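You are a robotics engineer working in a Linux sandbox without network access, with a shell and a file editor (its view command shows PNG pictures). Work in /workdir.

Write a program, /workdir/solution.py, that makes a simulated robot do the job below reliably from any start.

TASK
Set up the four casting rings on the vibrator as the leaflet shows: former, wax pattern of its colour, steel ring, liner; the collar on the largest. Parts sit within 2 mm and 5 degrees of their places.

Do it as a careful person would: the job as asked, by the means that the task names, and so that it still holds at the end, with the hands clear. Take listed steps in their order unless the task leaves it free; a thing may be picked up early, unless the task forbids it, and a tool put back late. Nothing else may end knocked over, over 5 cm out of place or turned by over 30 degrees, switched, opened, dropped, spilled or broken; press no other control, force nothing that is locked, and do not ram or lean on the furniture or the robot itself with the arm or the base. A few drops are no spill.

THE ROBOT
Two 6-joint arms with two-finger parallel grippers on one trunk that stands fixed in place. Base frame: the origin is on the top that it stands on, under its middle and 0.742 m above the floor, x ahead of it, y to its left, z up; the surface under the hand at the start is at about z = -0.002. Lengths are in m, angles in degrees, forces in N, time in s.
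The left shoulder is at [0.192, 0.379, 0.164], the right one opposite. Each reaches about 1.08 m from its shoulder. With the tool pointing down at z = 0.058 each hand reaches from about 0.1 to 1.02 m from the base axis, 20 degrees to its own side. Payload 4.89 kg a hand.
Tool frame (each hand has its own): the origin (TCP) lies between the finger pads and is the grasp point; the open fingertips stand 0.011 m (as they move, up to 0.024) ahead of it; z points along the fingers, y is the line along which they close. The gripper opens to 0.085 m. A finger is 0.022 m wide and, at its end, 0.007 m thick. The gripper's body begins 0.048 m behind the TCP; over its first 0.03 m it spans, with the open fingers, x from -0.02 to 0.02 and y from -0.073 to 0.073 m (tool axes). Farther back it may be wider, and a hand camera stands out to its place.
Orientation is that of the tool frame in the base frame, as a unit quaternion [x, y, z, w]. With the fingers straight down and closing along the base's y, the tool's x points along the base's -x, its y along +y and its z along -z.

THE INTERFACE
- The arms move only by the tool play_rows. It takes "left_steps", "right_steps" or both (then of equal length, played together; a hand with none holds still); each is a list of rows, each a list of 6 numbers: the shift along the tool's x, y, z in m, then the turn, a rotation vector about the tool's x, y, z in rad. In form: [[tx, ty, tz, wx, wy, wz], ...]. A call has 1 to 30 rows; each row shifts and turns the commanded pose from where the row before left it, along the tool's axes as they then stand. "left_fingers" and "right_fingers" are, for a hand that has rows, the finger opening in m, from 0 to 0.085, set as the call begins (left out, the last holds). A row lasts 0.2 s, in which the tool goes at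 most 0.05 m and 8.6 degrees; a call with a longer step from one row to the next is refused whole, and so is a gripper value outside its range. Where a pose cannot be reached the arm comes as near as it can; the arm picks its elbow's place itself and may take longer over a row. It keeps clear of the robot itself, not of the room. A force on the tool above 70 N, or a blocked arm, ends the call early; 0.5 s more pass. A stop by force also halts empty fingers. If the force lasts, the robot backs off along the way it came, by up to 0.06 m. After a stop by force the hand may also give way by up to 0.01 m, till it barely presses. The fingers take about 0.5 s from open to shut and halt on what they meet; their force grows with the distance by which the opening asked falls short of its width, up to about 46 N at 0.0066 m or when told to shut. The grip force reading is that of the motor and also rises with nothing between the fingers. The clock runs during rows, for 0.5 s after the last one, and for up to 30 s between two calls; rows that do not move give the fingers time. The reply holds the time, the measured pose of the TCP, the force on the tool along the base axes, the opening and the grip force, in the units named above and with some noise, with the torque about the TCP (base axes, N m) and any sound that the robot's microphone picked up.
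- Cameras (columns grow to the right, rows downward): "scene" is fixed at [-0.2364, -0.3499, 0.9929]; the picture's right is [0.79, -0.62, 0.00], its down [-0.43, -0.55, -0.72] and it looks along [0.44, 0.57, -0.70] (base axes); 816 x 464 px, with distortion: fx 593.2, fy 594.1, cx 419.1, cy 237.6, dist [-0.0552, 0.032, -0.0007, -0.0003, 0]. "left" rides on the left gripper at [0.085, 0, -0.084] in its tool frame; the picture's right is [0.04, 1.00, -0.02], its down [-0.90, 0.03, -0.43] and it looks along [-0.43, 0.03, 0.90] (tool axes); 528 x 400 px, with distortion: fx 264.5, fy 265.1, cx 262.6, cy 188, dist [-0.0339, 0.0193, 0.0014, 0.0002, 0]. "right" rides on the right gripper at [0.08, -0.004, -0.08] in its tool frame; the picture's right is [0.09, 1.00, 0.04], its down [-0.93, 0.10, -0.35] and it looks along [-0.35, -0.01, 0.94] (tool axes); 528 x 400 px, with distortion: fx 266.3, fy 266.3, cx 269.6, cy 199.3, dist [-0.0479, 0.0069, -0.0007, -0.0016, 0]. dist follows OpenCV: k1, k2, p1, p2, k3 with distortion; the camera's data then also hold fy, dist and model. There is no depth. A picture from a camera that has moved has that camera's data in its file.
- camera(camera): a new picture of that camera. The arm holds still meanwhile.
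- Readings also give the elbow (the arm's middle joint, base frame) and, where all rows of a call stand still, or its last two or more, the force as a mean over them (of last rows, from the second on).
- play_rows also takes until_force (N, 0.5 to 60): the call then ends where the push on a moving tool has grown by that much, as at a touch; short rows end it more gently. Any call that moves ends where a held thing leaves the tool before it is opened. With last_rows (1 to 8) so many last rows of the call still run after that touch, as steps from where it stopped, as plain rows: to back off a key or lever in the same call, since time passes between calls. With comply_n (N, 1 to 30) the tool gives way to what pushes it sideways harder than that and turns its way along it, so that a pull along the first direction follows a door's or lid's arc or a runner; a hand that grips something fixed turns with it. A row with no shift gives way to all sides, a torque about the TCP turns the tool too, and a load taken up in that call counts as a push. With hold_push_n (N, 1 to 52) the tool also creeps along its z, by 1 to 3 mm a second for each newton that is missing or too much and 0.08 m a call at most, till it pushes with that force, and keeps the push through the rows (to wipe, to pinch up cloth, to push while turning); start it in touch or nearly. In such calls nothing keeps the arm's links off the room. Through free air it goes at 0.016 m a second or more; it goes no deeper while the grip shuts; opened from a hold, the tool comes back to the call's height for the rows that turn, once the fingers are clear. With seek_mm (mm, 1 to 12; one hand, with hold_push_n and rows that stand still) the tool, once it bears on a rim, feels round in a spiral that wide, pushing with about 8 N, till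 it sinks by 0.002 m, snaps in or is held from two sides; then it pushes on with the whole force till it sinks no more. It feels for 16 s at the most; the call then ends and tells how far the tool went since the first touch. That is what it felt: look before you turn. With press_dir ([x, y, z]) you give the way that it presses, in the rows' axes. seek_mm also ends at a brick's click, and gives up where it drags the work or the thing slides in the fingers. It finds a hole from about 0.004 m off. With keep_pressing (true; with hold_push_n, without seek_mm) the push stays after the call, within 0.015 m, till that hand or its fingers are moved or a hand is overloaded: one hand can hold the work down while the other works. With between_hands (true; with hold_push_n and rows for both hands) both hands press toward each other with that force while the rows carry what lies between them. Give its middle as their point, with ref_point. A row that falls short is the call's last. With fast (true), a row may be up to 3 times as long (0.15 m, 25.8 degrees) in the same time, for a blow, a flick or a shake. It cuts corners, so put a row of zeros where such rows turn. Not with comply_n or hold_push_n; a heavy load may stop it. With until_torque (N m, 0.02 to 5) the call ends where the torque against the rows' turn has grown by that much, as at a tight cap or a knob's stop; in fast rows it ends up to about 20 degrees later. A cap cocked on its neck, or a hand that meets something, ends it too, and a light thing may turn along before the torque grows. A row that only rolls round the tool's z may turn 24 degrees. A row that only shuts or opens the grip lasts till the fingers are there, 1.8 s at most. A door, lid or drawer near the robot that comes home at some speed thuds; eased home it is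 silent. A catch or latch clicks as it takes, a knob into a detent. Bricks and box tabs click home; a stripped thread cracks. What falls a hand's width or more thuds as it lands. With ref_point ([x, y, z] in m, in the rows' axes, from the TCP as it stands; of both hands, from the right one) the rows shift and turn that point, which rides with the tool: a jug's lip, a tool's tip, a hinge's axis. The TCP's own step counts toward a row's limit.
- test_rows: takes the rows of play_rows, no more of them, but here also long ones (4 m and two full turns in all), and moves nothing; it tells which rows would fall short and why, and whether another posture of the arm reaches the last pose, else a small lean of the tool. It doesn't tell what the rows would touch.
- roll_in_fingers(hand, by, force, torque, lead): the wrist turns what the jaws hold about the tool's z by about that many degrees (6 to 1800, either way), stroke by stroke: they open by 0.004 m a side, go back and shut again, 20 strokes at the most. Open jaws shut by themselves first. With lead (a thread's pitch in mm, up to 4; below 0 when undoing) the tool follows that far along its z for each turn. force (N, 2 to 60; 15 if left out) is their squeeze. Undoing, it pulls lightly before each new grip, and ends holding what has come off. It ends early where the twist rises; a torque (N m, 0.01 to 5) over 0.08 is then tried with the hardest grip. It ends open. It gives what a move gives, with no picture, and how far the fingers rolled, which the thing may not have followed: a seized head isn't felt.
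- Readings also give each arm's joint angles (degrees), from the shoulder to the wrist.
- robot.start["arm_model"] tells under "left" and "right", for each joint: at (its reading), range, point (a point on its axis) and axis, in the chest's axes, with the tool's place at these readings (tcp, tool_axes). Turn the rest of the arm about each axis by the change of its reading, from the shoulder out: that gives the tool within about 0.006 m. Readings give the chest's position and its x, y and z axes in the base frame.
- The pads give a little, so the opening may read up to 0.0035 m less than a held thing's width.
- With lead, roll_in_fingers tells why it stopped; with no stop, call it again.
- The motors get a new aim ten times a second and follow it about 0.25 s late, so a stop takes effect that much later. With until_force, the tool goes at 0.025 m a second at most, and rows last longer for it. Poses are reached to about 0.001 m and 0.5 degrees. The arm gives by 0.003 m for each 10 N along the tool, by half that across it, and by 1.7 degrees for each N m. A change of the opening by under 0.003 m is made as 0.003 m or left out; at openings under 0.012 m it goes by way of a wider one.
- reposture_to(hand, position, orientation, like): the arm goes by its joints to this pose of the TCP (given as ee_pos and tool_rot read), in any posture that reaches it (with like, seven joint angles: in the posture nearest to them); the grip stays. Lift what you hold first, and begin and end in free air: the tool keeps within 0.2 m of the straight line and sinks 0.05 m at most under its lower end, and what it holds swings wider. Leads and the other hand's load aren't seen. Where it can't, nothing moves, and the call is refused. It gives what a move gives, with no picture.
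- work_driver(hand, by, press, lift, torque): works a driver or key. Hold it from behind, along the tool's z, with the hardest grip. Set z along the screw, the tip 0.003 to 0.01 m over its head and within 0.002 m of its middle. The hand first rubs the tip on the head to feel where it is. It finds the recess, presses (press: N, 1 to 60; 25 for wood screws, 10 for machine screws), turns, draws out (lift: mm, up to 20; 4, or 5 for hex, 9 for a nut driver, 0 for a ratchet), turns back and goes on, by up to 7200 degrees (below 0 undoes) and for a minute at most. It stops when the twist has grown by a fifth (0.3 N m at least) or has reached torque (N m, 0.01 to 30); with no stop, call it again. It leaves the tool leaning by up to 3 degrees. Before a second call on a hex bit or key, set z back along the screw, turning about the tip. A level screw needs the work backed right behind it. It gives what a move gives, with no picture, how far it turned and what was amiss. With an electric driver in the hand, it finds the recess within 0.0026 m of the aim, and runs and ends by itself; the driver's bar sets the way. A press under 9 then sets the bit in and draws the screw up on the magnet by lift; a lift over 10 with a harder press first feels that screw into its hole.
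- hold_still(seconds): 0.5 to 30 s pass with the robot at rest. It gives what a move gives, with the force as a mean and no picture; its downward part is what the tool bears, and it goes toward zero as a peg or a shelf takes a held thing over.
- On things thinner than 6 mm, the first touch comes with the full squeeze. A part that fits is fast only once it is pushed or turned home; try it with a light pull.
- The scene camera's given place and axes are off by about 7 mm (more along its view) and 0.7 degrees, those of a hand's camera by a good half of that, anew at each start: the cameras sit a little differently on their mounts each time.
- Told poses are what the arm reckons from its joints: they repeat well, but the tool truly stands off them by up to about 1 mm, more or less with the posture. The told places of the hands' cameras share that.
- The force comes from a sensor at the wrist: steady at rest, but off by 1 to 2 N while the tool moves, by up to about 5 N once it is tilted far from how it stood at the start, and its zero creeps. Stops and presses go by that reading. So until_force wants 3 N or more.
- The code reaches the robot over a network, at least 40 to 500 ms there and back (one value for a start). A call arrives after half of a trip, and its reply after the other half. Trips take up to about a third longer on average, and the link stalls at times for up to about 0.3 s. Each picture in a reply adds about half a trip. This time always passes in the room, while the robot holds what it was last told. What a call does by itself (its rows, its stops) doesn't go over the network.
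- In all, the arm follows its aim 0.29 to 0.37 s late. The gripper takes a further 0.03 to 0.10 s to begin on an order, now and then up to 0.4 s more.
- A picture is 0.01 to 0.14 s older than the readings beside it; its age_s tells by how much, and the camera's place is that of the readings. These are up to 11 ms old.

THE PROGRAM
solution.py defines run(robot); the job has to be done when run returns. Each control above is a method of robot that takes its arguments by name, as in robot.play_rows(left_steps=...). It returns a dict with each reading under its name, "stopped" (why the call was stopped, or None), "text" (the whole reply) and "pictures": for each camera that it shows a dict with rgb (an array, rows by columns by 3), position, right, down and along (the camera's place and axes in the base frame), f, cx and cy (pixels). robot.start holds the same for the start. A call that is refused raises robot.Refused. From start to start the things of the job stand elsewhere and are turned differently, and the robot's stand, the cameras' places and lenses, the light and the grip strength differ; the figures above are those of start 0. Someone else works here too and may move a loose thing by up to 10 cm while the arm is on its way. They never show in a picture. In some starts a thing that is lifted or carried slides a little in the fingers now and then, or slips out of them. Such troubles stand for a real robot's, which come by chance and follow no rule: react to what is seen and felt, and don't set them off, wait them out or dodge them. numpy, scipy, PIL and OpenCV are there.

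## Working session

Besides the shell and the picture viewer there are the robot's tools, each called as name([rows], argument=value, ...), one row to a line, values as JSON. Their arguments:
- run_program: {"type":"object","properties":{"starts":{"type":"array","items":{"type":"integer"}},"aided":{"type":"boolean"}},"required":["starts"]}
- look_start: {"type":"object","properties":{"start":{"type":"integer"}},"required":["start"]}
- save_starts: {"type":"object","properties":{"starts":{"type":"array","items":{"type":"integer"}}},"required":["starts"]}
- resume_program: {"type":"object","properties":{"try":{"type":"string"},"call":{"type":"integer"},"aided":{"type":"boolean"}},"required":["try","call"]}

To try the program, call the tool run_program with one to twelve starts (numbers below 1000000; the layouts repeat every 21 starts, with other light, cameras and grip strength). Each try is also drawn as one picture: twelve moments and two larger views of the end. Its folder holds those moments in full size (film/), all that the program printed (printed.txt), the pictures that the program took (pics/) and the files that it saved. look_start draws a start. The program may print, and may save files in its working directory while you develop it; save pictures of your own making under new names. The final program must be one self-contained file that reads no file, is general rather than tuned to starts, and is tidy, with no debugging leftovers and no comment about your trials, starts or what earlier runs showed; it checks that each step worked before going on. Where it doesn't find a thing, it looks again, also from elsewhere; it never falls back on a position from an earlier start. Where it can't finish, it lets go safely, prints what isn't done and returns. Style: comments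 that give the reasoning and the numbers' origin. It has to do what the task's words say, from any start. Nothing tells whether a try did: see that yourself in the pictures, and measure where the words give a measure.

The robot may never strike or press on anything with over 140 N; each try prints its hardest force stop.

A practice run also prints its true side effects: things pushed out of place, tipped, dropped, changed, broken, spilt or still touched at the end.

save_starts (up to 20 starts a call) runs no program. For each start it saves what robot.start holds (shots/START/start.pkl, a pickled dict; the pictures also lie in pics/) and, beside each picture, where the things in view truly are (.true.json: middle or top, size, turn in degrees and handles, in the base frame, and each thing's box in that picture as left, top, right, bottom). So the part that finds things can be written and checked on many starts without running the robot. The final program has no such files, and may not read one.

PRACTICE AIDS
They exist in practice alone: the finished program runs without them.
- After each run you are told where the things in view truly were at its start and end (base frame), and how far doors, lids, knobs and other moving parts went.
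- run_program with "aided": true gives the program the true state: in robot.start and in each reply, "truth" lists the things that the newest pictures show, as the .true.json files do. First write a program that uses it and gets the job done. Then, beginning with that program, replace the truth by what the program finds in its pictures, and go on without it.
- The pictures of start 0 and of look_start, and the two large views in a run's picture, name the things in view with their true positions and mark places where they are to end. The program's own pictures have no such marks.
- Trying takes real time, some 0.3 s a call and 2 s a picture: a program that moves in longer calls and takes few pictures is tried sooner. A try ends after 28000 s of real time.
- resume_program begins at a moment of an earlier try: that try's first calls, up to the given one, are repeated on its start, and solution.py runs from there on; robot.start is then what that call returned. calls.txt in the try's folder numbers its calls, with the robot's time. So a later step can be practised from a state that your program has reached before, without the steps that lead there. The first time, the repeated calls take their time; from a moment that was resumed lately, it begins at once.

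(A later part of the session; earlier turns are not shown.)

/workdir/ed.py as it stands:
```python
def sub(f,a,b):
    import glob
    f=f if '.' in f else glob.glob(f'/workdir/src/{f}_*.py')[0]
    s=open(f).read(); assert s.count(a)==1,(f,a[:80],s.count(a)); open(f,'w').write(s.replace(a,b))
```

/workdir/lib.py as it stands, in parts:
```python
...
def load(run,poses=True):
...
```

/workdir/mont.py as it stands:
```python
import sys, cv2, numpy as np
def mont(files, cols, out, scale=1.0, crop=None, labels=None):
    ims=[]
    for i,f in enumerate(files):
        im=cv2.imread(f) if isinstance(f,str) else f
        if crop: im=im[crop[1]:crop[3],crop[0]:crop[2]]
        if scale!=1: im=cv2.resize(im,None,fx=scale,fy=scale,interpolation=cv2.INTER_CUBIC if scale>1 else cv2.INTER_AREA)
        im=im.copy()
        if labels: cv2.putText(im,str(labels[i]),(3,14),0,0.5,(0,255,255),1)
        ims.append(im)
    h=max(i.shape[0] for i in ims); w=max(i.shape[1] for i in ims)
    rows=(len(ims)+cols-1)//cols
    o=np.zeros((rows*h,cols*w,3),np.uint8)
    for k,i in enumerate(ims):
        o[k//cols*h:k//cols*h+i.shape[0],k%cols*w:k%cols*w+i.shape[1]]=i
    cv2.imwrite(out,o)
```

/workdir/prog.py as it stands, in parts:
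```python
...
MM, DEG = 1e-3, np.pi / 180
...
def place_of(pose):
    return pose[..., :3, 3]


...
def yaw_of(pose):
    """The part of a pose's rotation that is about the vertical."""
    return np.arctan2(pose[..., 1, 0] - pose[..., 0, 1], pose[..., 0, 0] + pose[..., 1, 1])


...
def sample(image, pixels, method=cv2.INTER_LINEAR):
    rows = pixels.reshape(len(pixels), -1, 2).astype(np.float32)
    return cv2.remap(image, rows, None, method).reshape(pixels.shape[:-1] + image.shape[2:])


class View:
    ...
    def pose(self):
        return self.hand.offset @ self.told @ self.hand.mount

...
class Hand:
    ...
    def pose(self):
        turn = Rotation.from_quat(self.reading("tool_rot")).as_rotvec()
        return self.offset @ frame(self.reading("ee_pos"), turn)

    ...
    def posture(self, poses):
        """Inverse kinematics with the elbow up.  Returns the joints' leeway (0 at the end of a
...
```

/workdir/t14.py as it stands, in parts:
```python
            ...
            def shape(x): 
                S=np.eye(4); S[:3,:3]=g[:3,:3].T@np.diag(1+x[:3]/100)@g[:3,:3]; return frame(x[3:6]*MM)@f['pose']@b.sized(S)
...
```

```bash
cd /workdir && cat src/g_*.py src/h_*.py src/i_*.py src/z_*.py
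```

```text
# ---------------------------------------------------------------------------- choosing a grip

# A hold: the yaws of the tool round the part that it allows, the point between the pads at each
# (in axes turned by that yaw), the width between the pads, how far the fingertips reach past
# that point, and a cost that ranks it.
Hold = namedtuple("Hold", "spins points width past cost")
# A plan: that point and the part's pose in the tool's axes, and the part's pose at both ends.
Plan = namedtuple("Plan", "hand width pinch grip start goal")
SPARE = 8 * MM                                          # the jaws open this much wider than a part


def has_fallen(pose):
    return lean_of(pose) > 25 * DEG


def is_upside_down(pose):
    return bool(lean_of(pose) > 135 * DEG)


def holds_of(part, scale):
    spins = np.arange(24) * 15 * DEG
    if part.kind == "collar":
        # Too limp to be squeezed across, so it is taken by its wall; with the wall's curve over
        # a 22 mm pad, that is 7 mm thick.
        return [Hold(spins, np.array([0, side * 25.8, 16]) * MM * scale, 7 * MM, 6 * MM * scale, 0)
                for side in (-1, 1)]
    if part.kind != "pattern":
        # Only the top 10 mm of a former stand out of its seat, and a liner has to be let go as
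        # high over its place as it is gripped deep; so these two are gripped short.
        depth = {"former": 4.4 * scale, "liner": 5, "ring": 9}[part.kind] * MM
        hold = Hold(spins, (part.height * scale - depth) * Z, 2 * part.radius * scale, depth, 0)
        return [hold._replace(points=depth * Z) if is_upside_down(part.pose) else hold]
    # A pattern is steadiest where a pad lies along the hub or on two heads at once.
    by_heads = {0: [(spins[3::6], 0), (spins[::6], 2)], 1: [(spins[::4], 0), (spins[2::4], 4)],
                2: [(spins[::12], 2)], 3: [(spins, 8)]}
    by_hub = {0: [], 1: [], 2: [spins[6::12]], 3: [spins]}
    holds = [Hold(some, 14 * MM * scale * Z, 2 * HUB[0, 0] * scale, 3.3 * MM, 0) for some in by_hub[part.size]]
    for some, cost in by_heads[part.size]:
        heads = carry_points(turned(Z, -some), part.heads() + 28 * MM * Z) * scale
        across = heads[..., 1:2]
        sides = [np.abs(across - end) < 0.1 * MM for end in (across.min(1)[:, None], across.max(1)[:, None])]
        points = np.mean([(heads * side).sum(1) / side.sum(1) for side in sides], 0)
        # The jaws first feel a head when they are 8.5 mm apart over it.
        holds.append(Hold(some, points, np.ptp(across[0]) + 8.5 * MM * scale, 11 * MM, cost))
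    return holds


class Planner:
    """Ranks the ways to take a part from where it is to where it is wanted."""

    # Leaning about the closing line keeps the pads flat on the part, and moves the wrist by up to
    # 0.15 m: out to the far side of the bench, or away from an arm's foot.  A part that has
    # fallen over needs a far greater angle between the tool and its axis.
    TILTS = np.array([0, -8, 8, -16, 16, -24, 24, -34, 34]) * DEG
    FALLEN_TILTS = np.arange(-165, 166, 10) * DEG
    # A leaning pad dips one corner, so it may have to pinch near that corner: so far aside of
    # its middle and behind its tip, at this cost.
    PINCHES = [(side * aside * MM, past * MM, 8 - past + aside / 3) for side in (-1, 1)
               for aside, past in ((4, 5), (4, 3), (7, 5), (7, 3), (7.5, 2.2), (8.4, 1.7))]

    def __init__(self, arms):
        self.arms, self.bench = arms, arms.bench

    def _cost(self, hand, poses, balls, without):
        """How awkward it is to come straight down to each pose; infinite where that cannot be."""
        lean, costs = np.pi - lean_of(poses), np.full(poses.shape[:-2], np.inf)
        steep = lean < 72 * DEG
        if steep.any():
            column = raised(poses[steep], np.array([0, 0.012, 0.025, 0.045])[:, None])
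            gaps = (self.bench.distance(carry_points(column, balls[:, :3]), without) - balls[:, 3]).min(0)
            room = self.arms.freedom(hand, raised(poses[steep], np.array([0, 0.05, 0.1])[:, None])).min(0)
            cost = (np.exp(-np.maximum(gaps, 0) / (3 * MM)).sum(-1) + 5 * np.exp(-np.maximum(room, -0.01) / 0.018)
                    + lean[steep] / (16 * DEG) + (lean[steep] / (45 * DEG)) ** 4)
            costs[steep] = np.where((gaps.min(-1) > 0.8 * MM) & (room > -8 * MM), cost, np.inf)
        return costs

    def _offers(self, part, start, goal, hand, hold, pinch):
        """The cheapest plans with one hand and hold, each with its cost."""
        tilts = self.FALLEN_TILTS if has_fallen(start) else self.TILTS
        tools = turned(Z, hold.spins) @ frame(hold.points) @ DOWN @ turned(Y, tilts[:, None]) @ frame(-pinch)
        balls = gripper_balls(hold.width + SPARE)
        picking = self._cost(hand, start @ tools, balls, [part])
        # A liner is let go with the fingers over its ring, and the collar's finger is over the bore.
        passed = [part, self.bench.support(part)] if part.kind in ("liner", "collar") else [part]
        placing = self._cost(hand, goal @ tools, balls, passed)
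        turns = wrapped(hold.spins - hold.spins[:, None])
        turning = 0.4 * np.abs(yaw_of(goal @ turned(Z, turns) @ inverse(start)))
        if part.kind == "pattern" and not has_fallen(goal):
            # The pads must leave the peg free.  The heads are to stand as in the leaflet; where
            # that is out of reach, the pattern is stood in its former anyhow and turned afterwards.
            placing[carry_points(tools, balls[:, :3])[..., 2].min(-1) < HUB[0, 1] * self.bench.scale + MM] = np.inf
            turning += 20 * (np.abs(part.twist(turns)) > DEG) + 6 * (np.abs(turns) > DEG) * (not has_fallen(start))
        costs = picking[:, :, None] + placing[:, None] + turning
        for tilt, pick, place in zip(*np.unravel_index(np.argsort(costs, None)[:30], costs.shape)):
            yield costs[tilt, pick, place], Plan(hand, hold.width, pinch, inverse(tools[tilt, pick]),
                                                 start, goal @ turned(Z, turns[pick, place]))

    def plans(self, part, goal):
        starts, offers = [part.pose], []
        if part.kind in ("ring", "liner") and has_fallen(part.pose):
            starts.append(self.bench.end_for_end(part, part.pose))
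        for start, hand, hold in itertools.product(starts, self.arms.by_readiness(), holds_of(part, self.bench.scale)):
            for aside, past, extra in [(0, hold.past, 0)] + self.PINCHES:
                pinch = np.array([aside, 0, fingertip(hold.width) - past])
                offers += [(cost + extra + hold.cost + 0.7 * self.arms.resting(hand), plan)
                           for cost, plan in self._offers(part, start, goal, hand, hold, pinch)]
        return [plan for cost, plan in sorted(offers, key=lambda offer: offer[0]) if np.isfinite(cost)]

    def choose(self, part, goal):
        """The best plan that has a free way which the robot's own check passes as well, or None."""
        for plan in self.plans(part, goal)[:60]:
            hand, pick, place = plan.hand, plan.start @ inverse(plan.grip), plan.goal @ inverse(plan.grip)
            carry = next(self.arms.ways(hand, raised(pick, 0.015), raised(place, self.bench.overhead(part)),
                                        self.arms.balls(plan.width, part, plan.grip), [part]), None)
            if carry is None:
                continue
            self.arms.rest(self.arms.other(hand))
            if abs(hand.asked - plan.width - SPARE) > MM:               # the check goes by the opening
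                hand.fingers(plan.width + SPARE)
            reach = self.arms.way_to(hand, raised(pick, 0.03))
            if reach is None:
                continue
            # The check overlooks misses under 3 mm, so it also gets poses that far to each side.
            reach = np.concatenate([reach, frame(3.5 * MM * radial(np.arange(5) * 0.4 * np.pi)) @ pick])
            if hand.allows(reach, 6) and hand.allows(np.concatenate([reach, carry, place[None]])):
                return plan
        return None

    def lay_by(self, part):
        """A pose, on its side, from which a part is easily stood up.  It is sought well within
        the patch where the kit was laid out, since only there all things on the table are known."""
        bench = self.bench
        kit = np.array([place_of(inverse(bench.vibrator) @ other.first_pose) for other in bench.parts
                        if other.first_pose is not None])
        spots = grid(np.zeros(3), 0.3, 0.018)
        inside = ((spots > kit.min(0) + 0.04 * Y) & (spots < kit.max(0) - 0.04 * Y))[:, :2].all(1)
        spots = carry_points(bench.vibrator, spots[inside]) + part.radius * bench.scale * Z
        turns = turned(Z, np.arange(12) * 30 * DEG) @ turned(Y, np.pi / 2)
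        poses = bench.about_middle(part, spots[:, None], turns).reshape(-1, 4, 4)
        # A hand has to come to its top at 45 degrees, and to its foot too if that is up now.
        ends = [poses] + [bench.end_for_end(part, poses)] * is_upside_down(part.pose)
        opening = 2 * part.radius * bench.scale + 2 * SPARE
        tool = frame(part.height * bench.scale * Z) @ DOWN @ turned(Y, -np.pi / 4) @ frame(-fingertip(opening) * Z)
        balls = self.arms.balls(opening, part, inverse(tool))
        costs = sum(np.min([self._cost(hand, raised(end, 5 * MM) @ tool, balls, [part])
                            for hand in self.arms.by_readiness()], 0).clip(0, 1000) for end in ends)
        return poses[costs.argmin()]


# ------------------------------------------------------------------------------- the assembly

# How far under a part's width the jaws are asked at first, with each further try and at the
# most, in mm, and the grip force in N that is enough.  Rubber gives about 1 N a millimetre.
# Wax would be crushed by the 20 N that the jaws give from 1 mm under, so they creep up on it.
SQUEEZE = {"former": (6, 3, 9, 2.5), "pattern": (0.2, 0.13, 0.86, 1.8), "ring": (2.5, 1, 3.5, 10),
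           "liner": (2, 1, 3, 8), "collar": (1.2, 0.3, 2.7, 5)}
TOUCH = 4                                               # N; the force reading errs by up to 2


class Transfer:
    """One attempt to take one part to its place."""

    def __init__(self, arms, part, plan):
        self.arms, self.bench, self.part = arms, arms.bench, part
        self.plan, self.hand = plan, plan.hand
        part.pose = self.origin = plan.start
        self.lifted = False

    def go(self, goal):
        if not self.arms.travel(self.hand, goal):
            raise Setback("there is no free way")

    def ease(self, goal, step=0.005):
        """A move on which nothing should be met."""
        stopped = self.hand.slide(goal, step, until_force=2 * TOUCH)
        if stopped:
            raise Stopped(stopped)

    def settle(self, goal):
        """Go to a pose and correct a miss, down to the 0.6 mm by which the joints stick."""
        self.ease(goal)
        for _ in range(3):
            miss = place_of(self.hand.pose) - place_of(goal)
            if length(miss[:2]) > 0.6 * MM:
                self.ease(frame(-0.5 * miss) @ self.hand.aim)

    def peek(self, above, point):
        """Look at a point under a pose.  If there is room, the hand stands back for it, so that
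        it shows clear of the fingers and of whatever is held."""
        hand, camera = self.hand, above @ self.hand.camera
        sight, offset = camera[:3, :3] @ (Z - 0.22 * Y), point - place_of(camera)
        back = (offset - sight * offset[2] / min(sight[2], -0.2)) * (X + Y)
        back *= min(1, 0.06 / length(back))
        balls = self.arms.balls(hand.opening, hand.held, hand.grip)
        for share, higher in ((1, 0), (1, 0.03), (0.5, 0.03), (0, 0.06), (0, 0.03), (0, 0)):
            goal = frame(share * back + higher * Z) @ above
            if share and (self.arms.gap(goal, balls, [hand.held]) < 10 * MM or self.arms.freedom(hand, goal) < 0):
                continue
            if self.arms.travel(hand, goal):
                return hand.look()
        raise Setback("there is no free way")

    def confirm(self, views):
        """Measure the part once more where it was seen; someone may have moved it since."""
        part = self.part
        # The height and lean of a part that stands are known better than pictures tell them.
        standing = lean_of(part.pose) < 1e-6
        play = play_of(2, 0, 0, part.twist(3 * DEG) / DEG) if standing else play_of(1.5, 0.5, 1.5, 3)
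        sighting = Finder(self.bench, part, views).near(part.pose, play)
        if sighting.seen > 0.25 and sighting.match < FAIR_MATCH:
            raise Setback("it is not where it was seen")
        return sighting

    def pick(self):
        part, hand, grip = self.part, self.hand, self.plan.grip
        view = self.peek(raised(part.pose @ inverse(grip), 0.05), self.bench.middle(part, part.pose))
        part.pose = self.origin = self.confirm([view]).pose
        goal = part.pose @ inverse(grip)
        # A last look, with the fingertips just over the part.
        top = carry_points(goal, self.arms.balls(0, part, grip)[len(gripper_balls(0)):, :3])[:, 2].max()
        self.go(raised(goal, top + 8 * MM - self.tips(goal)))
        if length(place_of(self.confirm([hand.look()]).pose) - place_of(part.pose)) > 2.5 * MM:
            raise Setback("it has been moved")
        self.settle(goal)
        self.close()
        # The jaws centre the part between them; along the pads it stays where it was.
        hand.held, hand.grip = part, inverse(hand.pose) @ part.pose
        hand.grip[1, 3] = grip[1, 3]
        self.lifted = True

    def tips(self, tool):
        """The height of the lowest corner of the fingers."""
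        return carry_points(tool, gripper_balls(self.hand.opening)[:, :3])[:, 2].min()

    def close(self):
        hand, width = self.hand, self.plan.width
        first, more, most, enough = SQUEEZE[self.part.kind]
        if self.part.kind == "pattern" and has_fallen(self.origin):
            first -= 6 * more                           # its heads may meet the pads corner first
        for squeeze in np.arange(first, most + 1e-6, more) * MM:
            # The jaws make no step under 3 mm, and from that near they also arrive gently.
            if squeeze < 3.3 * MM:
                hand.fingers(width - squeeze + 3.3 * MM)
            hand.fingers(width - squeeze)
            if self.part.kind == "former":
                hand.fingers(None)                      # rubber takes a second to come to rest
            if hand.reading("grasp_force") >= enough:
                break
        if hand.reading("grasp_force") < enough / 4 or hand.opening > width + 1.5 * MM:
            raise Setback("the jaws did not close on it")

    def check_grip(self, view):
        """Measure the part in the fingers.  One picture tells distance poorly, so the simplest
        story that fits is believed: it stayed put, it sank and swung, or it slid any way."""
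        part, hand = self.part, self.hand
        squash = np.eye(4)
        if part.kind == "former":                       # it grows in height by half its squeeze
            squeeze = np.clip(1 - hand.opening / self.plan.width, 0, 0.25)
            squash[:3, :3] += squeeze * (np.outer(Z, Z) / 2 - np.outer(hand.grip[1, :3], hand.grip[1, :3]))
        pivot = hand.pose @ frame(self.plan.pinch, np.arctan2(hand.pose[2, 0], hand.pose[2, 2]) * Y)
        plays = np.repeat([MM, DEG], 3) * [[0.1, 0.4, 0.1, 0.7, 0.3, 0.7], [0.1, 0.4, 4, 1, 5, 1],
                                           [4, 0.4, 4, 1.5, 7, 2]]
        best = Finder(self.bench, part, [view], squash).simplest(part.pose, plays, pivot)
        if best.match < FAIR_MATCH and hand.reading("grasp_force") < 1:
            hand.held = hand.grip = None
            part.pose = frame(place_of(part.pose) * (X + Y) + self.bench.table * Z)
            raise Setback("it slipped out of the fingers")
        if best.match >= FAIR_MATCH:
            part.pose, hand.grip = best.pose, inverse(hand.pose) @ best.pose

    def home(self):
        return frame(place_of(self.bench.home(self.part)), turn_of(self.plan.goal))

    def over(self, height):
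        """The tool's pose that holds the part so high over its place."""
        return raised(self.home() @ inverse(self.hand.grip), height)

    def height(self):
        return place_of(self.hand.pose @ self.hand.grip)[2] - place_of(self.home())[2]

    def carry(self):
        """Bring the part near its place, and measure both from there: so close by, the errors of
        the arm and of the camera are the same for the two."""
        support, overhead = self.bench.support(self.part), self.bench.overhead(self.part)
        self.ease(raised(self.hand.aim, 0.015), 0.003)
        view = self.peek(self.over(overhead), self.bench.middle(support, support.pose))
        self.check_grip(view)
        sighting = Finder(self.bench, support, [view]).near(support.pose, play_of(1.5, 0))
        if sighting.match >= FAIR_MATCH:
            support.pose = sighting.pose
        elif sighting.seen > 0.25:
            raise Setback(f"the {support.name} is not where it was seen")
        self.go(self.over(overhead))

    def lower(self, end):
        """Go straight down till the part is that high over its place, or rests on something."""
        # A brush with the wall on the way in stops the arm too, so go on while it still sinks.
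        for _ in range(5):
            before = self.height()
            stopped = self.hand.slide(raised(self.hand.aim, end - 0.7 * MM - before), 0.002, until_force=TOUCH)
            if stopped and "force" not in stopped:
                raise Stopped(stopped)
            if not stopped or not end + 0.5 * MM < self.height() < min(before, self.bench.mouth(self.part)) - MM:
                break

    def insert(self, attempt):
        """Returns whether the part went in.  Later attempts are made a little to each side."""
        mouth = self.bench.mouth(self.part)
        aside = 0.6 * MM * np.sqrt(max(attempt - 1, 0)) * radial(np.array(attempt * 2.4))
        self.settle(frame(aside) @ self.over(mouth + 2.5 * MM))
        self.lower(0)
        if self.height() < mouth / 2:
            # A lightly held part that met the rim may have given way in the fingers instead.
            self.check_grip(self.hand.look())
        return self.height() < mouth / 2

    def insert_liner(self, attempt):
        """A liner has 0.3 mm of play, less than the arm can aim.  So it is dipped in aslant, its
        low edge is leant against the ring's far wall, which lines the two up, and it is righted."""
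        hand, mouth, radius = self.hand, self.bench.mouth(self.part), self.part.radius * self.bench.scale
        ahead = radial(np.arange(8) * np.pi / 4 + attempt)
        slant = np.arcsin(3.8 * MM / radius)            # the low edge is 3.8 mm under the middle

        def dipped(share, push, depth):
            edge = place_of(self.home()) + radius * ahead + mouth * Z
            return (frame(edge + (push * ahead - depth * Z) * MM, share * slant * np.cross(Z, ahead))
                    @ frame(-edge) @ self.over(mouth))

        stages = np.array([dipped(*stage) for stage in (
            (1, -2.5, -6), (1, -2.5, 2.3), (1, 0.5, 2.3), (0.5, 1, 2.3), (0, 1.4, 2.6), (0, 1, 5), (0, 0, 9))])
        balls = self.arms.balls(hand.opening)
        room = np.minimum(self.arms.freedom(hand, stages[2]), self.arms.gap(stages[2], balls, [self.part]))
        stages = stages[:, np.argmax(np.minimum(room, 0.02))]
        self.settle(stages[0])
        way = np.concatenate([np.concatenate([straight(start, goal, 1.2 * MM), [goal] * 2])
                              for start, goal in zip(stages, stages[1:])])
        hand.play(way, until_force=2 * TOUCH)
        if self.height() > mouth - 3 * MM:
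            return False
        # It is let go once the fingertips are just over the ring, and slides down the rest.
        end = place_of(self.home())[2] + mouth + 2 * MM - self.tips(self.over(0))
        self.settle(self.over(mouth - 10 * MM))
        self.lower(end)
        return self.height() < end + 6 * MM

    def release(self):
        hand = self.hand
        if hand.held:
            self.part.pose = hand.pose @ hand.grip
        hand.held = hand.grip = None
        # A finger inside the collar needs more room, since the wall curves round it.
        hand.fingers(self.plan.width + SPARE + 6 * MM * (self.part.kind == "collar"))
        hand.slide(raised(hand.aim, 0.035), 0.005)

    def inspect(self):
        """Two views give the part's height and lean as well as its place."""
        views = [self.hand.look(), self.peek(raised(self.hand.aim, 0.005), place_of(self.home()))]
        if not seen_home(self.bench, self.part, views, FAINT_MATCH):
            raise Setback("it does not sit right")

    def fit(self):
        self.pick()
        for attempt in range(8):
            try:
                self.carry()
                if (self.insert_liner if self.part.kind == "liner" else self.insert)(attempt):
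                    break
            except Stopped:
                self.check_grip(self.hand.look())
        else:
            raise Setback("it does not go in")
        self.release()
        self.inspect()

    def set_down(self, pose):
        hand = self.hand
        self.ease(raised(hand.aim, 0.015), 0.003)
        self.go(raised(pose @ inverse(hand.grip), 0.02))
        hand.slide(pose @ inverse(hand.grip), 0.002, until_force=TOUCH)

    def set_aside(self):
        self.pick()
        self.set_down(self.plan.goal)
        self.release()
        self.part.lost = True                           # it may roll a little

    def back_out(self):
        """After a setback: put what is held back where it came from, and get clear."""
        hand = self.hand
        self.part.lost = True
        if hand.held:
            try:
                self.set_down(self.origin)
            except Setback:                             # then on whatever lies under the hand
                if hand.reading("grasp_force") > 1:
                    hand.slide(raised(hand.aim, self.bench.table - self.tips(hand.aim)), 0.003, until_force=TOUCH)
        self.release()


class Job:
    ROUNDS, TRIES = 3, 6                                # over all parts, and for one part in a round

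    def __init__(self, robot):
        self.bench = Bench()
        self.arms = Arms(robot, self.bench)
        self.surveyor, self.planner = Surveyor(self.arms), Planner(self.arms)

    @staticmethod
    def succeeds(subject, step, *arguments):
        try:
            step(*arguments)
        except Setback as setback:
            print(f"{subject}: {setback}.")
            return False
        return True

    def attempt(self, part):
        """One try at a part.  Raises a Setback only if another try would change nothing."""
        if part.lost and not Search(self.surveyor, part).run():
            raise Setback("it cannot be found")
        if part.placed:
            return
        plan, step = self.planner.choose(part, self.bench.home(part)), Transfer.fit
        if plan is None and has_fallen(part.pose):
            # It lies badly or on its head, so it is first laid down where there is room.
            plan, step = self.planner.choose(part, self.planner.lay_by(part)), Transfer.set_aside
        if plan is None:
            raise Setback("neither hand can get at it")
        transfer = Transfer(self.arms, part, plan)
        if not self.succeeds(f"The {part.name}", step, transfer):
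            self.succeeds("Backing out", transfer.back_out)
            if transfer.lifted:                         # it may have struck the others
                self.succeeds("Looking over the work", self.surveyor.review)

    def assemble(self):
        """Work through the parts in the leaflet's order, always at the first that is not in place."""
        tries = dict.fromkeys(self.bench.parts, self.TRIES)
        while due := [part for part in tries if tries[part] and not part.placed and self.bench.is_due(part)]:
            part = due[0]
            tries[part] = tries[part] - 1 if self.succeeds(f"The {part.name}", self.attempt, part) else 0
        self.succeeds("Looking over the work", self.surveyor.review)

    def run(self):
        if any(self.succeeds("The survey", self.surveyor.survey) for _ in range(self.ROUNDS)):
            for _ in range(self.ROUNDS):
                if not all(part.placed for part in self.bench.parts):
                    self.assemble()
        for hand in self.arms.hands:
            self.succeeds("Drawing back", self.arms.rest, hand)
        missing = [part.name for part in self.bench.parts if not part.placed]
        print(f"Not in place: {', '.join(missing)}." if missing else "All four casting rings are set up.")


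def run(robot):
    Job(robot).run()
```

```bash
cd /workdir && cat devwrap.py devhooks.py lib.py build.sh ed.py
```

```text
# ======================= development wrapper (not part of the final program) =======================
import pickle as _pk, sys as _sys, time as _time, traceback as _tb
np.set_printoptions(precision=2, suppress=True, linewidth=200)
DEV = {'calls': [], 'truth': {}, 'views': 0}
class _Rec:
    def __init__(s, r): s.r = r; s.start = r.start; s.Refused = r.Refused; s.note(r.start)
    def note(s, o):
        for t in o.get('truth') or []: DEV['truth'][t['name']] = dict(t, call=len(DEV['calls']))
    def __getattr__(s, n):
        def f(**kw):
            try: o = getattr(s.r, n)(**kw)
            except s.Refused as e:
                DEV['calls'].append((n, kw, str(e))); print('REFUSED', n, e); raise
            DEV['calls'].append((n, kw, o)); s.note(o)
            if n == 'camera': DEV['views'] += 1
            if n == 'test_rows' and 'fall short' in o['text']: print('  test_rows:', o['text'][:200].replace('\n', ' '))
            return o
        return f
_run = run
def run(robot):
    live = type(robot).__name__ != 'Replay'
    out = _sys.stdout
    if live: _sys.stdout = open('out.txt', 'w', buffering=1)
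    t0 = _time.time(); c0 = _time.process_time()
    try: _run(_Rec(robot))
    except Exception: _tb.print_exc(file=_sys.stdout); print('CRASH', file=out)
    finally:
        print('real', round(_time.time() - t0), 'cpu', round(_time.process_time() - c0), 'calls', len(DEV['calls']), 'views', DEV['views'])
        if live:
            b = DEV.pop('bench', None)
            if b: DEV['bench'] = dict(scale=b.scale, table=b.table, vibrator=b.vibrator, poses={p.name: p.pose for p in b.parts + b.seats})
            _pk.dump(dict(DEV, start=robot.start), open('log.pkl', 'wb')); _sys.stdout = out
def _tname(p):
    return {'former':f'{p.colour} rubber former','pattern':f'{p.colour} wax pattern','ring':f'{SIZES[p.size]} casting ring','liner':f'{SIZES[p.size]} ring liner','collar':'orange overflow collar'}.get(p.kind)
def _d(a, b):
    m = inverse(a) @ b; return f'{(place_of(m)*1000).round(1)}{(turn_of(m)/DEG).round(1)}'
def _truth(p, pose):
    t = DEV['truth'].get(_tname(p))
    if not t or len(DEV['calls']) - t['call'] > 0: return ''
    c = DEV['bench'].middle(p, pose)
    return f" T{((np.array([*t['centre'][:2], t['foot_top_z'][0]]) - [*c[:2], pose[2,3]])*1000).round(1)} tilt {t['tilt']} yaw {t['yaw']+90}"
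def _hook(cls, name):
    def deco(f):
        old = getattr(cls, name); setattr(cls, name, lambda s, *a, **k: f(old, s, *a, **k))
    return deco
@_hook(Surveyor, 'survey')
def _(old, s):
    DEV['bench'] = s.bench; DEV['quiet'] = True
    try: old(s)
    finally: DEV['hands'] = {h.name: (h.mount, h.offset) for h in s.arms.hands}; DEV['quiet'] = False
    DEV['first'] = {p.name: p.pose for p in s.bench.parts + s.bench.seats}
    print('scale', round(s.bench.scale, 4), 'table', round(s.bench.table, 4), 'yaw', round(yaw_of(s.bench.vibrator)/DEG, 1), 'missing', [p.name for p in s.bench.parts if p.pose is None])
@_hook(Transfer, 'pick')
def _(old, s):
    t = s.part.pose @ inverse(s.plan.grip)
    print(f"== {s.part.name} {s.hand.name} w {s.plan.width*1000:.1f} tilt {180-lean_of(s.plan.grip)/DEG:.0f} pinch {s.plan.pinch[0]*1000:.0f} lean {lean_of(s.plan.start)/DEG:.0f}->{lean_of(s.plan.goal)/DEG:.0f} yaw {yaw_of(t@DOWN)/DEG:.0f}->{yaw_of(s.plan.goal@inverse(s.plan.grip)@DOWN)/DEG:.0f} call {len(DEV['calls'])} t {s.hand.link.readings['time']}")
    return old(s)
@_hook(Transfer, 'close')
def _(old, s):
    try: old(s)
    finally: print(f"  close under {(s.plan.width-s.hand.asked)*1000:.2f} read {(s.hand.opening-s.plan.width)*1000:.1f} F {s.hand.reading('grasp_force')}")
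for _n in ('insert', 'insert_liner'):
  @_hook(Transfer, _n)
  def _(old, s, attempt):
    n = len(DEV['calls']); r = old(s, attempt)
    print(f"  insert {r} #{attempt} height {s.height()*1000:.1f} mouth {s.bench.mouth(s.part)*1000:.1f} stops", [(o['stopped'][11:17], o[s.hand.name+'_ee_pos'][2]) for c, k, o in DEV['calls'][n:] if o.get('stopped')])
    return r
@_hook(Finder, 'near')
def _(old, s, pose, play, pivot=None, trials=600):
    r = old(s, pose, play, pivot, trials)
    if not DEV.get('quiet', True):
        f = frame(place_of(pose)) if pivot is None else pivot
        print(f"  {'see ' if pivot is None else 'held'} v{DEV['views']-1} {s.part.kind} m {r.match:.2f} {_d(f, r.pose @ inverse(pose) @ f)}{_truth(s.part, r.pose)}")
        DEV.setdefault('fits', []).append(dict(view=DEV['views']-1, n=len(s.views), part=s.part.name, pose=pose, play=play, pivot=pivot, shape=s.shape, got=r.pose, match=r.match, poses={p.name: p.pose for p in s.bench.parts + s.bench.seats}, boxes=dict(s.bench.boxes)))
    return r
def _state(b): return dict(poses={p.name: p.pose for p in b.parts + b.seats}, flags={p.name: (p.lost, p.placed) for p in b.parts}, boxes=dict(b.boxes), view=DEV['views'], call=len(DEV['calls']))
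def _tt(p):
    t = DEV['truth'].get(_tname(p))
    return f" T{(np.array(t['centre'])*1000).round()} tilt {t['tilt']} age {len(DEV['calls'])-t['call']}" if t else ''
@_hook(Search, 'run')
def _(old, s):
    DEV['quiet'] = True; DEV.setdefault('searches', []).append(dict(_state(s.bench), part=s.part.name)); c = _time.process_time()
    try: r = old(s)
    finally: DEV['quiet'] = False
    p = s.part; print(f"  SEARCH#{len(DEV['searches'])-1} {p.name} {r} placed {p.placed}", r and (s.bench.middle(p, p.pose)*1000).round(), r and round(lean_of(p.pose)/DEG), _tt(p), 'cpu', round(_time.process_time()-c))
    return r
@_hook(Search, '_measure')
def _(old, s, lead, views):
    r = old(s, lead, views); DEV.setdefault('measures', []).append(dict(_state(s.bench), part=s.part.name, lead=lead, n=len(views), got=r.pose, match=r.match))
    print(f"  measure#{len(DEV['measures'])-1} v{DEV['views']-1} m {r.match:.2f} {(s.bench.middle(s.part, r.pose)*1000).round()} lean {lean_of(r.pose)/DEG:.0f}")
    return r
@_hook(Finder, 'among')
def _(old, s, *a):
    q = DEV.get('quiet', True); DEV['quiet'] = True
    try: return old(s, *a)
    finally: DEV['quiet'] = q
@_hook(Surveyor, 'review')
def _(old, s):
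    was = [p for p in s.bench.parts if p.placed]; old(s); print('  REVIEW lost:', [p.name for p in was if not p.placed])
DROPS = dict(former=.3, pattern=.45, ring=.25, liner=.3, collar=.3)
_rng = np.random.default_rng()
@_hook(Arms, 'travel')
def _(old, s, hand, goal, opening=None):
    p = hand.held
    if p and length(place_of(goal) - place_of(hand.aim)) > .06 and p.name not in DEV.setdefault('dropped', []):
        DEV['dropped'].append(p.name)
        if _rng.random() < DROPS.get(p.kind, 0):
            way = s.way_to(hand, goal)
            if way is not None:
                hand.play(way[:_rng.integers(1, len(way))]); w = hand.asked; hand.play(hand.aim[None], min(w + .018, .085)); hand.fingers(w)
                print('  PRACTICE DROP', (place_of(hand.pose @ hand.grip)*1000).round()); raise Stopped('dropped')
    return old(s, hand, goal, opening)
from progdev import *
import pickle,time,sys,glob
from mont import mont
class FakeRobot:
    def __init__(s,start): s.start=start
def load(run,poses=True):
    D=pickle.load(open(f'runs/{run}/log.pkl','rb')); b=Bench(); arms=Arms(FakeRobot(D['start']),b); H={h.name:h for h in arms.hands}
    for n,(m,o) in D['hands'].items(): H[n].mount,H[n].offset,H[n].calibrated=m,o,True
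    B=D['bench']; b.scale,b.table,b.vibrator=B['scale'],B['table'],B['vibrator']; b.stand_box('vibrator',place_of(b.vibrator),VIBRATOR); b.fence_off_leaflet(.15)
    for p in b.seats+(b.parts if poses else []): p.pose=B['poses'][p.name]
    shots=[]; last=D['start']
    for i,(n,kw,o) in enumerate(D['calls']):
        if n=='camera': shots.append((i,kw['camera'],o,last))
        elif n!='test_rows' and isinstance(o,dict): last=o
    def view(k):
        i,h,o,last=shots[k]; H[h].link.readings=last; v=View(o['pictures'][h],H[h]); v.tool=H[h].pose; v.truth={t['name']:t for t in o.get('truth',[])}; return v
    D['shots']=shots
    return D,b,arms,view
def tname(p):
    return {'former':f'{p.colour} rubber former','pattern':f'{p.colour} wax pattern','ring':f'{SIZES[p.size]} casting ring','liner':f'{SIZES[p.size]} ring liner','collar':'orange overflow collar'}.get(p.kind)
def draw(F,v,pose,half=40,size=240,label=''):
    e=F.edges(v,pose); c=v.project(pose@F.shape,F.part.height*.6*Z[None])[0].round(); k=size/(2*half)
    M=np.array([[k,0,size/2-k*c[0]],[0,k,size/2-k*c[1]]])
    im=cv2.warpAffine(v.rgb[...,::-1].copy(),M,(size,size),flags=cv2.INTER_CUBIC).clip(0,255).astype(np.uint8)
    if e:
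        m=v.project(pose@F.shape,e.points); r=((m-e.pixels)*e.normals).sum(1)
        for q,d,x in zip(m,e.doubt,r):
            cv2.circle(im,tuple(np.int32(np.round(M@[*q,1]))),1,(0,0,0) if np.isinf(d) else (255,255,255) if abs(x)<.6 else (255,0,255),-1)
    cv2.putText(im,label,(3,14),0,.45,(0,255,255),1)
    return im
def refit(D,b,view,f):
    for p in b.parts+b.seats: p.pose=f['poses'][p.name]
    b.boxes=f['boxes'] if isinstance(f['boxes'],dict) else dict(enumerate(f['boxes'])); part=next(p for p in b.parts+b.seats if p.name==f['part'])
    F=Finder(b,part,[view(k) for k in range(f['view']-f['n']+1,f['view']+1)]); F.shape=f['shape']; return F

def restore(D,b,f):
    for p in b.parts+b.seats: p.pose=f['poses'][p.name]; p.first_pose=D['first'][p.name]
    for p in b.parts: p.lost,p.placed=f['flags'][p.name]
    b.boxes=dict(f['boxes']); return next(p for p in b.parts if p.name==f['part'])
def layout(st):
    B=pickle.load(open('tmp/layouts.pkl','rb'))[st]; b=Bench(); arms=Arms(FakeRobot(pickle.load(open(f'shots/{st%21}/start.pkl','rb'))),b)
    for h in arms.hands: h.calibrated=True
    b.scale,b.table,b.vibrator=B['scale'],B['table'],B['vibrator']; b.stand_box('vibrator',place_of(b.vibrator),VIBRATOR)
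    for p in b.seats+b.parts:
        p.pose=p.first_pose=B['poses'][p.name]; p.lost=False
        if st==16 and p.name=='mini yellow pattern': p.pose=p.first_pose=frame([.302,.592,.003],yaw_of(b.vibrator)*Z)
        if p.kind=='pattern': b.stand_box(p.name,place_of(p.pose),RACK_PIECE)
    b.fence_off_leaflet(min(.21,max(place_of(inverse(b.vibrator)@p.pose)[0]+p.radius for p in b.parts)+.015))
    return b,arms
#!/bin/bash
# build.sh [dev]
cd /workdir; cat src/[a-z]_*.py > prog.py
if [ "$1" = dev ]; then cat prog.py devwrap.py devhooks.py > solution.py; else cp prog.py solution.py; fi
cat prog.py devwrap.py devhooks.py > progdev.py
python -m py_compile solution.py
def sub(f,a,b):
    import glob
    f=f if '.' in f else glob.glob(f'/workdir/src/{f}_*.py')[0]
    s=open(f).read(); assert s.count(a)==1,(f,a[:80],s.count(a)); open(f,'w').write(s.replace(a,b))
```

```bash
cd /workdir && python - <<'E'
from ed import sub
sub('c','''    rows = pixels.reshape(len(pixels), -1, 2).astype(np.float32)
    return cv2.remap(image, rows, None, method).reshape(pixels.shape[:-1] + image.shape[2:])''',
'''    """The image at any array of pixels.  OpenCV takes under 32768 rows, so they are regrouped."""
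    flat = pixels.reshape(-1, 2).astype(np.float32)
    rows = np.pad(flat, ((0, 256 - len(flat) % 256), (0, 0))).reshape(-1, 256, 2)
    values = cv2.remap(image, rows, None, method).reshape((-1,) + image.shape[2:])
    return values[:len(flat)].reshape(pixels.shape[:-1] + image.shape[2:])''')
E
for s in 19 20 7 9; do echo "#### $s"; grep -E "^(The|scale|real|Not|All|Back|Look|Draw|  SEARCH|  PRACT)|lean [1-9]+[0-9]*->" runs/018_start$s/out.txt | uniq | cut -c1-130; done
```

```text
#### 19
scale 0.9624 table -0.0005 yaw -4.7 missing []
  PRACTICE DROP [294. 352.  92.]
The medium blue former: it slipped out of the fingers.
  SEARCH#0 medium blue former True placed False [290. 362.  74.] 31  T[289. 363.  76.] tilt 31 age 0 cpu 3
== medium blue former right w 50.2 tilt 15 pinch 0 lean 31->0 yaw 123->115 call 246 t 348.1
  PRACTICE DROP [291. 442.  86.]
The small green pattern: it slipped out of the fingers.
  SEARCH#1 small green pattern True placed False [291. 442.  71.] 0  T[290. 442.  71.] tilt 1 age 0 cpu 9
  PRACTICE DROP [416. 265.  82.]
The mini steel ring: it slipped out of the fingers.
  SEARCH#2 mini steel ring True placed False [417. 265.  22.] 0  T[416. 265.  22.] tilt 0 age 0 cpu 9
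  PRACTICE DROP [364. 342. 115.]
The medium steel ring: it slipped out of the fingers.
  SEARCH#3 medium steel ring True placed False [348. 393.  86.] 63  T[347. 393.  86.] tilt 117 age 0 cpu 6
== medium steel ring left w 42.0 tilt 35 pinch 0 lean 63->0 yaw 30->70 call 743 t 1006.0
  PRACTICE DROP [455. 248. 127.]
The small white liner: it slipped out of the fingers.
  SEARCH#4 small white liner True placed False [455. 250.  22.] 0  T[454. 250.  22.] tilt 0 age 0 cpu 5
  PRACTICE DROP [402. 277. 121.]
The medium white liner: it slipped out of the fingers.
  SEARCH#5 medium white liner True placed False [408. 268.  23.] 0  T[407. 268.  23.] tilt 0 age 0 cpu 8
All four casting rings are set up.
real 1835 cpu 198 calls 1173 views 209
#### 20
scale 1.0161 table -0.0053 yaw -8.3 missing []
  PRACTICE DROP [404. 322. 103.]
The large red former: it slipped out of the fingers.
  SEARCH#0 large red former True placed False [403. 324.  73.] 13  T[403. 325.  75.] tilt 13 age 0 cpu 3
== large red former left w 59.5 tilt 0 pinch 0 lean 13->0 yaw 97->97 call 274 t 442.4
  PRACTICE DROP [392. 521.  68.]
The large red pattern: it slipped out of the fingers.
  SEARCH#1 large red pattern True placed False [391. 521.  32.] 1  T[391. 521.  32.] tilt 0 age 0 cpu 8
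== large red pattern left w 21.1 tilt 0 pinch 0 lean 1->0 yaw -54->127 call 493 t 754.7
  PRACTICE DROP [335. 314. 131.]
The medium steel ring: it slipped out of the fingers.
The medium steel ring: stopped in row 30 (right hand): the arm was blocked (forearm on something outside); the commanded pose is n
  PRACTICE DROP [317. 239. 118.]
The mini white liner: it slipped out of the fingers.
  SEARCH#3 mini white liner True placed False [310. 192.  16.] 0  T[310. 191.  16.] tilt 0 age 0 cpu 5
  SEARCH#4 medium steel ring True placed False [343. 334.  91.] 90  T[344. 334.  91.] tilt 90 age 0 cpu 8
== medium steel ring left w 44.3 tilt 45 pinch 0 lean 90->0 yaw 80->-53 call 959 t 1516.0
All four casting rings are set up.
real 1726 cpu 172 calls 1044 views 182
#### 7
scale 0.9838 table -0.0006 yaw -3.6 missing []
  PRACTICE DROP [294. 568.  68.]
The small green pattern: it slipped out of the fingers.
  SEARCH#0 small green pattern True placed False [294. 568.  27.] 0  T[294. 568.  27.] tilt 0 age 0 cpu 5
  PRACTICE DROP [379. 511.  77.]
The large red pattern: it slipped out of the fingers.
  SEARCH#1 large red pattern True placed False [379. 510.  16.] 1  T[379. 510.  15.] tilt 0 age 0 cpu 9
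== large red pattern left w 20.5 tilt 0 pinch 0 lean 1->0 yaw 41->41 call 493 t 750.5
  PRACTICE DROP [275. 335. 129.]
The medium steel ring: it slipped out of the fingers.
  SEARCH#2 medium steel ring True placed False [167. 358.  25.] 0  T[166. 357.  25.] tilt 0 age 0 cpu 6
  PRACTICE DROP [472. 259. 106.]
The large steel ring: it slipped out of the fingers.
  SEARCH#3 large steel ring True placed False [475. 256.  26.] 0  T[475. 256.  26.] tilt 0 age 0 cpu 5
  PRACTICE DROP [321. 279. 112.]
The mini white liner: it slipped out of the fingers.
  SEARCH#4 mini white liner True placed False [321. 265.  20.] 0  T[320. 265.  20.] tilt 0 age 0 cpu 5
The mini white liner: it does not sit right.
  SEARCH#5 mini white liner True placed True [309. 324.  83.] 0  T[309. 324.  83.] tilt 0 age 0 cpu 7
  PRACTICE DROP [289. 404. 128.]
The small white liner: it slipped out of the fingers.
  SEARCH#6 small white liner True placed False [175. 376.  16.] 90  T[174. 376.  16.] tilt 90 age 0 cpu 8
== small white liner right w 32.5 tilt 75 pinch 8 lean 90->90 yaw 50->-90 call 1200 t 1637.8
  SEARCH#7 small white liner True placed False [429. 179.  16.] 90  T[429. 178.  16.] tilt 90 age 0 cpu 6
== small white liner right w 32.5 tilt 45 pinch 0 lean 90->0 yaw -90->56 call 1247 t 1765.7
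The small white liner: stopped in row 8 (right hand): the force on the tool changed by as much as was asked; the commanded pose no
  SEARCH#8 small white liner True placed False [429. 179.  16.] 90  T[429. 178.  16.] tilt 90 age 0 cpu 8
== small white liner left w 32.5 tilt 45 pinch 0 lean 90->0 yaw 89->71 call 1314 t 1885.2
The small white liner: stopped in row 8 (left hand): the force on the tool changed by as much as was asked; the commanded pose now
  SEARCH#9 small white liner True placed False [429. 179.  16.] 90  T[429. 178.  16.] tilt 90 age 0 cpu 5
== small white liner left w 32.5 tilt 45 pinch 0 lean 90->0 yaw 89->71 call 1354 t 1957.3
The small white liner: it does not sit right.
  SEARCH#10 small white liner True placed True [314. 408.  85.] 0  T[314. 408.  85.] tilt 0 age 0 cpu 6
The medium white liner: it is not where it was seen.
  SEARCH#11 medium white liner True placed False [357. 133.  23.] 0  T[357. 133.  23.] tilt 0 age 0 cpu 6
  PRACTICE DROP [497. 520. 129.]
The large orange collar: it slipped out of the fingers.
  SEARCH#12 large orange collar True placed False [468. 521.  10.] 0  T[467. 521.  10.] tilt 0 age 0 cpu 5
All four casting rings are set up.
real 2304 cpu 303 calls 1639 views 265
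#### 9
scale 1.018 table -0.0051 yaw -7.9 missing []
  PRACTICE DROP [298. 336.  88.]
The mini yellow pattern: it slipped out of the fingers.
  SEARCH#0 mini yellow pattern True placed False [298. 336.  71.] 1  T[298. 336.  71.] tilt 0 age 0 cpu 8
== mini yellow pattern right w 11.2 tilt 0 pinch 0 lean 1->0 yaw 137->127 call 333 t 499.0
  PRACTICE DROP [439. 294.  89.]
The medium blue pattern: it slipped out of the fingers.
  SEARCH#1 medium blue pattern True placed False [474. 297.   2.] 83  T[472. 296.   1.] tilt 83 age 0 cpu 11
The medium blue pattern: neither hand can get at it.
  PRACTICE DROP [210. 194. 114.]
The mini white liner: it slipped out of the fingers.
  SEARCH#2 mini white liner True placed False [210. 194.  17.] 0  T[210. 194.  17.] tilt 0 age 0 cpu 6
The mini white liner: it slipped out of the fingers.
  SEARCH#3 mini white liner True placed False [173. 236.   9.] 89  T[173. 236.   9.] tilt 90 age 0 cpu 5
== mini white liner right w 27.1 tilt 55 pinch 0 lean 89->0 yaw -42->52 call 759 t 1097.5
The mini white liner: the mini steel ring is not where it was seen.
  SEARCH#4 mini white liner True placed False [225. 237.  16.] 0  T[224. 236.  17.] tilt 180 age 0 cpu 6
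  PRACTICE DROP [407. 318. 127.]
The small white liner: it slipped out of the fingers.
  SEARCH#5 small white liner True placed False [335. 395.  87.] 0  T[407. 332.  89.] tilt 33 age 0 cpu 5
The small white liner: the jaws did not close on it.
  SEARCH#6 small white liner True placed False [408. 333.  89.] 33  T[407. 332.  89.] tilt 33 age 0 cpu 7
== small white liner left w 33.6 tilt 25 pinch 0 lean 33->0 yaw -100->-98 call 975 t 1426.3
  PRACTICE DROP [420. 293. 125.]
The large white liner: it slipped out of the fingers.
  SEARCH#7 small white liner True placed True [335. 395.  83.] 0  T[335. 395.  84.] tilt 0 age 0 cpu 6
The large white liner: stopped in row 16 (right hand): the arm was blocked (forearm on something outside); the commanded pose is n
The medium blue pattern: neither hand can get at it.
The large white liner: stopped in row 16 (right hand): the arm was blocked (forearm on something outside); the commanded pose is n
The medium blue pattern: neither hand can get at it.
The large white liner: stopped in row 18 (right hand): the arm was blocked (forearm on something outside); the commanded pose is n
Not in place: medium blue pattern, medium steel ring, medium white liner, large white liner, large orange collar.
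real 1842 cpu 252 calls 1237 views 230
```

```bash
cd /workdir && export OMP_NUM_THREADS=1 && bash build.sh dev && cat > t25.py <<'E'
from lib import *
for st in (17,18,9,16,11):
    D,b,arms,view=load(f'018_start{st}')
    print(st,'vib',place_of(b.vibrator),round(yaw_of(b.vibrator)/DEG))
    for i,(n,kw,o) in enumerate(D['calls']):
        if n=='play_rows' and isinstance(o,dict) and o['stopped'] and 'until' not in o['stopped'] and 'left the tool' not in o['stopped'] and 'until_force' not in kw:
            h=arms.hands[0 if 'left_steps' in kw else 1]; h.link.readings=o
            rods=h.posture(h.pose)[2]
            print(' ',i,h.name,o['stopped'][:90],'tcp',place_of(h.pose),'z',h.pose[:3,2],'wrist',rods[7][0],'elbow',rods[4][1],'F',o[h.name+'_force'])
E
python t25.py
```

```text
17 vib [ 0.33  0.37 -0.01] -1
  663 left stopped in row 10 (left hand): the arm was blocked; the commanded pose is now the measured tcp [0.59 0.24 0.29] z [-0.4  -0.   -0.92] wrist [0.58 0.25 0.56] elbow [0.22 0.4  0.56] F [-1.2, 0.7, 1.8]
  1218 left stopped in row 10 (left hand): the arm was blocked (hand on something outside); the comman tcp [0.59 0.24 0.3 ] z [-0.42  0.   -0.91] wrist [0.58 0.25 0.57] elbow [0.22 0.4  0.56] F [-1.0, 0.5, 1.1]
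18 vib [ 0.35  0.35 -0.  ] -6
  316 left stopped in row 12 (left hand): the arm was blocked (hand on something outside); the comman tcp [0.67 0.29 0.32] z [-0.23 -0.14 -0.96] wrist [0.61 0.31 0.58] elbow [0.23 0.42 0.55] F [0.3, -0.3, -0.6]
  667 left stopped in row 12 (left hand): the arm was blocked (hand on something outside); the comman tcp [0.67 0.29 0.32] z [-0.23 -0.14 -0.96] wrist [0.61 0.31 0.58] elbow [0.23 0.42 0.55] F [0.5, 0.1, -1.9]
  950 left stopped in row 11 (left hand): the arm was blocked (hand on something outside); the comman tcp [0.67 0.28 0.32] z [-0.23 -0.14 -0.96] wrist [0.61 0.31 0.58] elbow [0.23 0.42 0.55] F [-0.3, 0.2, -2.9]
  1315 right stopped in row 17 (right hand): the arm was blocked (forearm on something outside); the co tcp [0.24 0.04 0.27] z [ 0.38  0.32 -0.87] wrist [ 0.09 -0.12  0.42] elbow [ 0.01 -0.48  0.58] F [-1.5, -1.2, 0.3]
9 vib [ 0.37  0.35 -0.01] -8
  1108 right stopped in row 16 (right hand): the arm was blocked (forearm on something outside); the co tcp [ 0.31 -0.08  0.28] z [ 0.47 -0.16 -0.87] wrist [ 0.12 -0.13  0.47] elbow [-0.   -0.49  0.58] F [-1.4, -2.0, 1.2]
  1163 right stopped in row 16 (right hand): the arm was blocked (forearm on something outside); the co tcp [ 0.31 -0.05  0.27] z [ 0.31  0.01 -0.95] wrist [ 0.15 -0.14  0.48] elbow [-0.01 -0.48  0.58] F [-1.3, -1.4, 0.6]
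  1221 right stopped in row 18 (right hand): the arm was blocked (forearm on something outside); the co tcp [ 0.29 -0.04  0.28] z [ 0.3   0.   -0.95] wrist [ 0.14 -0.13  0.48] elbow [-0.   -0.48  0.58] F [-1.2, -1.0, 0.9]
16 vib [ 0.3   0.39 -0.01] 3
11 vib [ 0.33  0.39 -0.  ] -2
```

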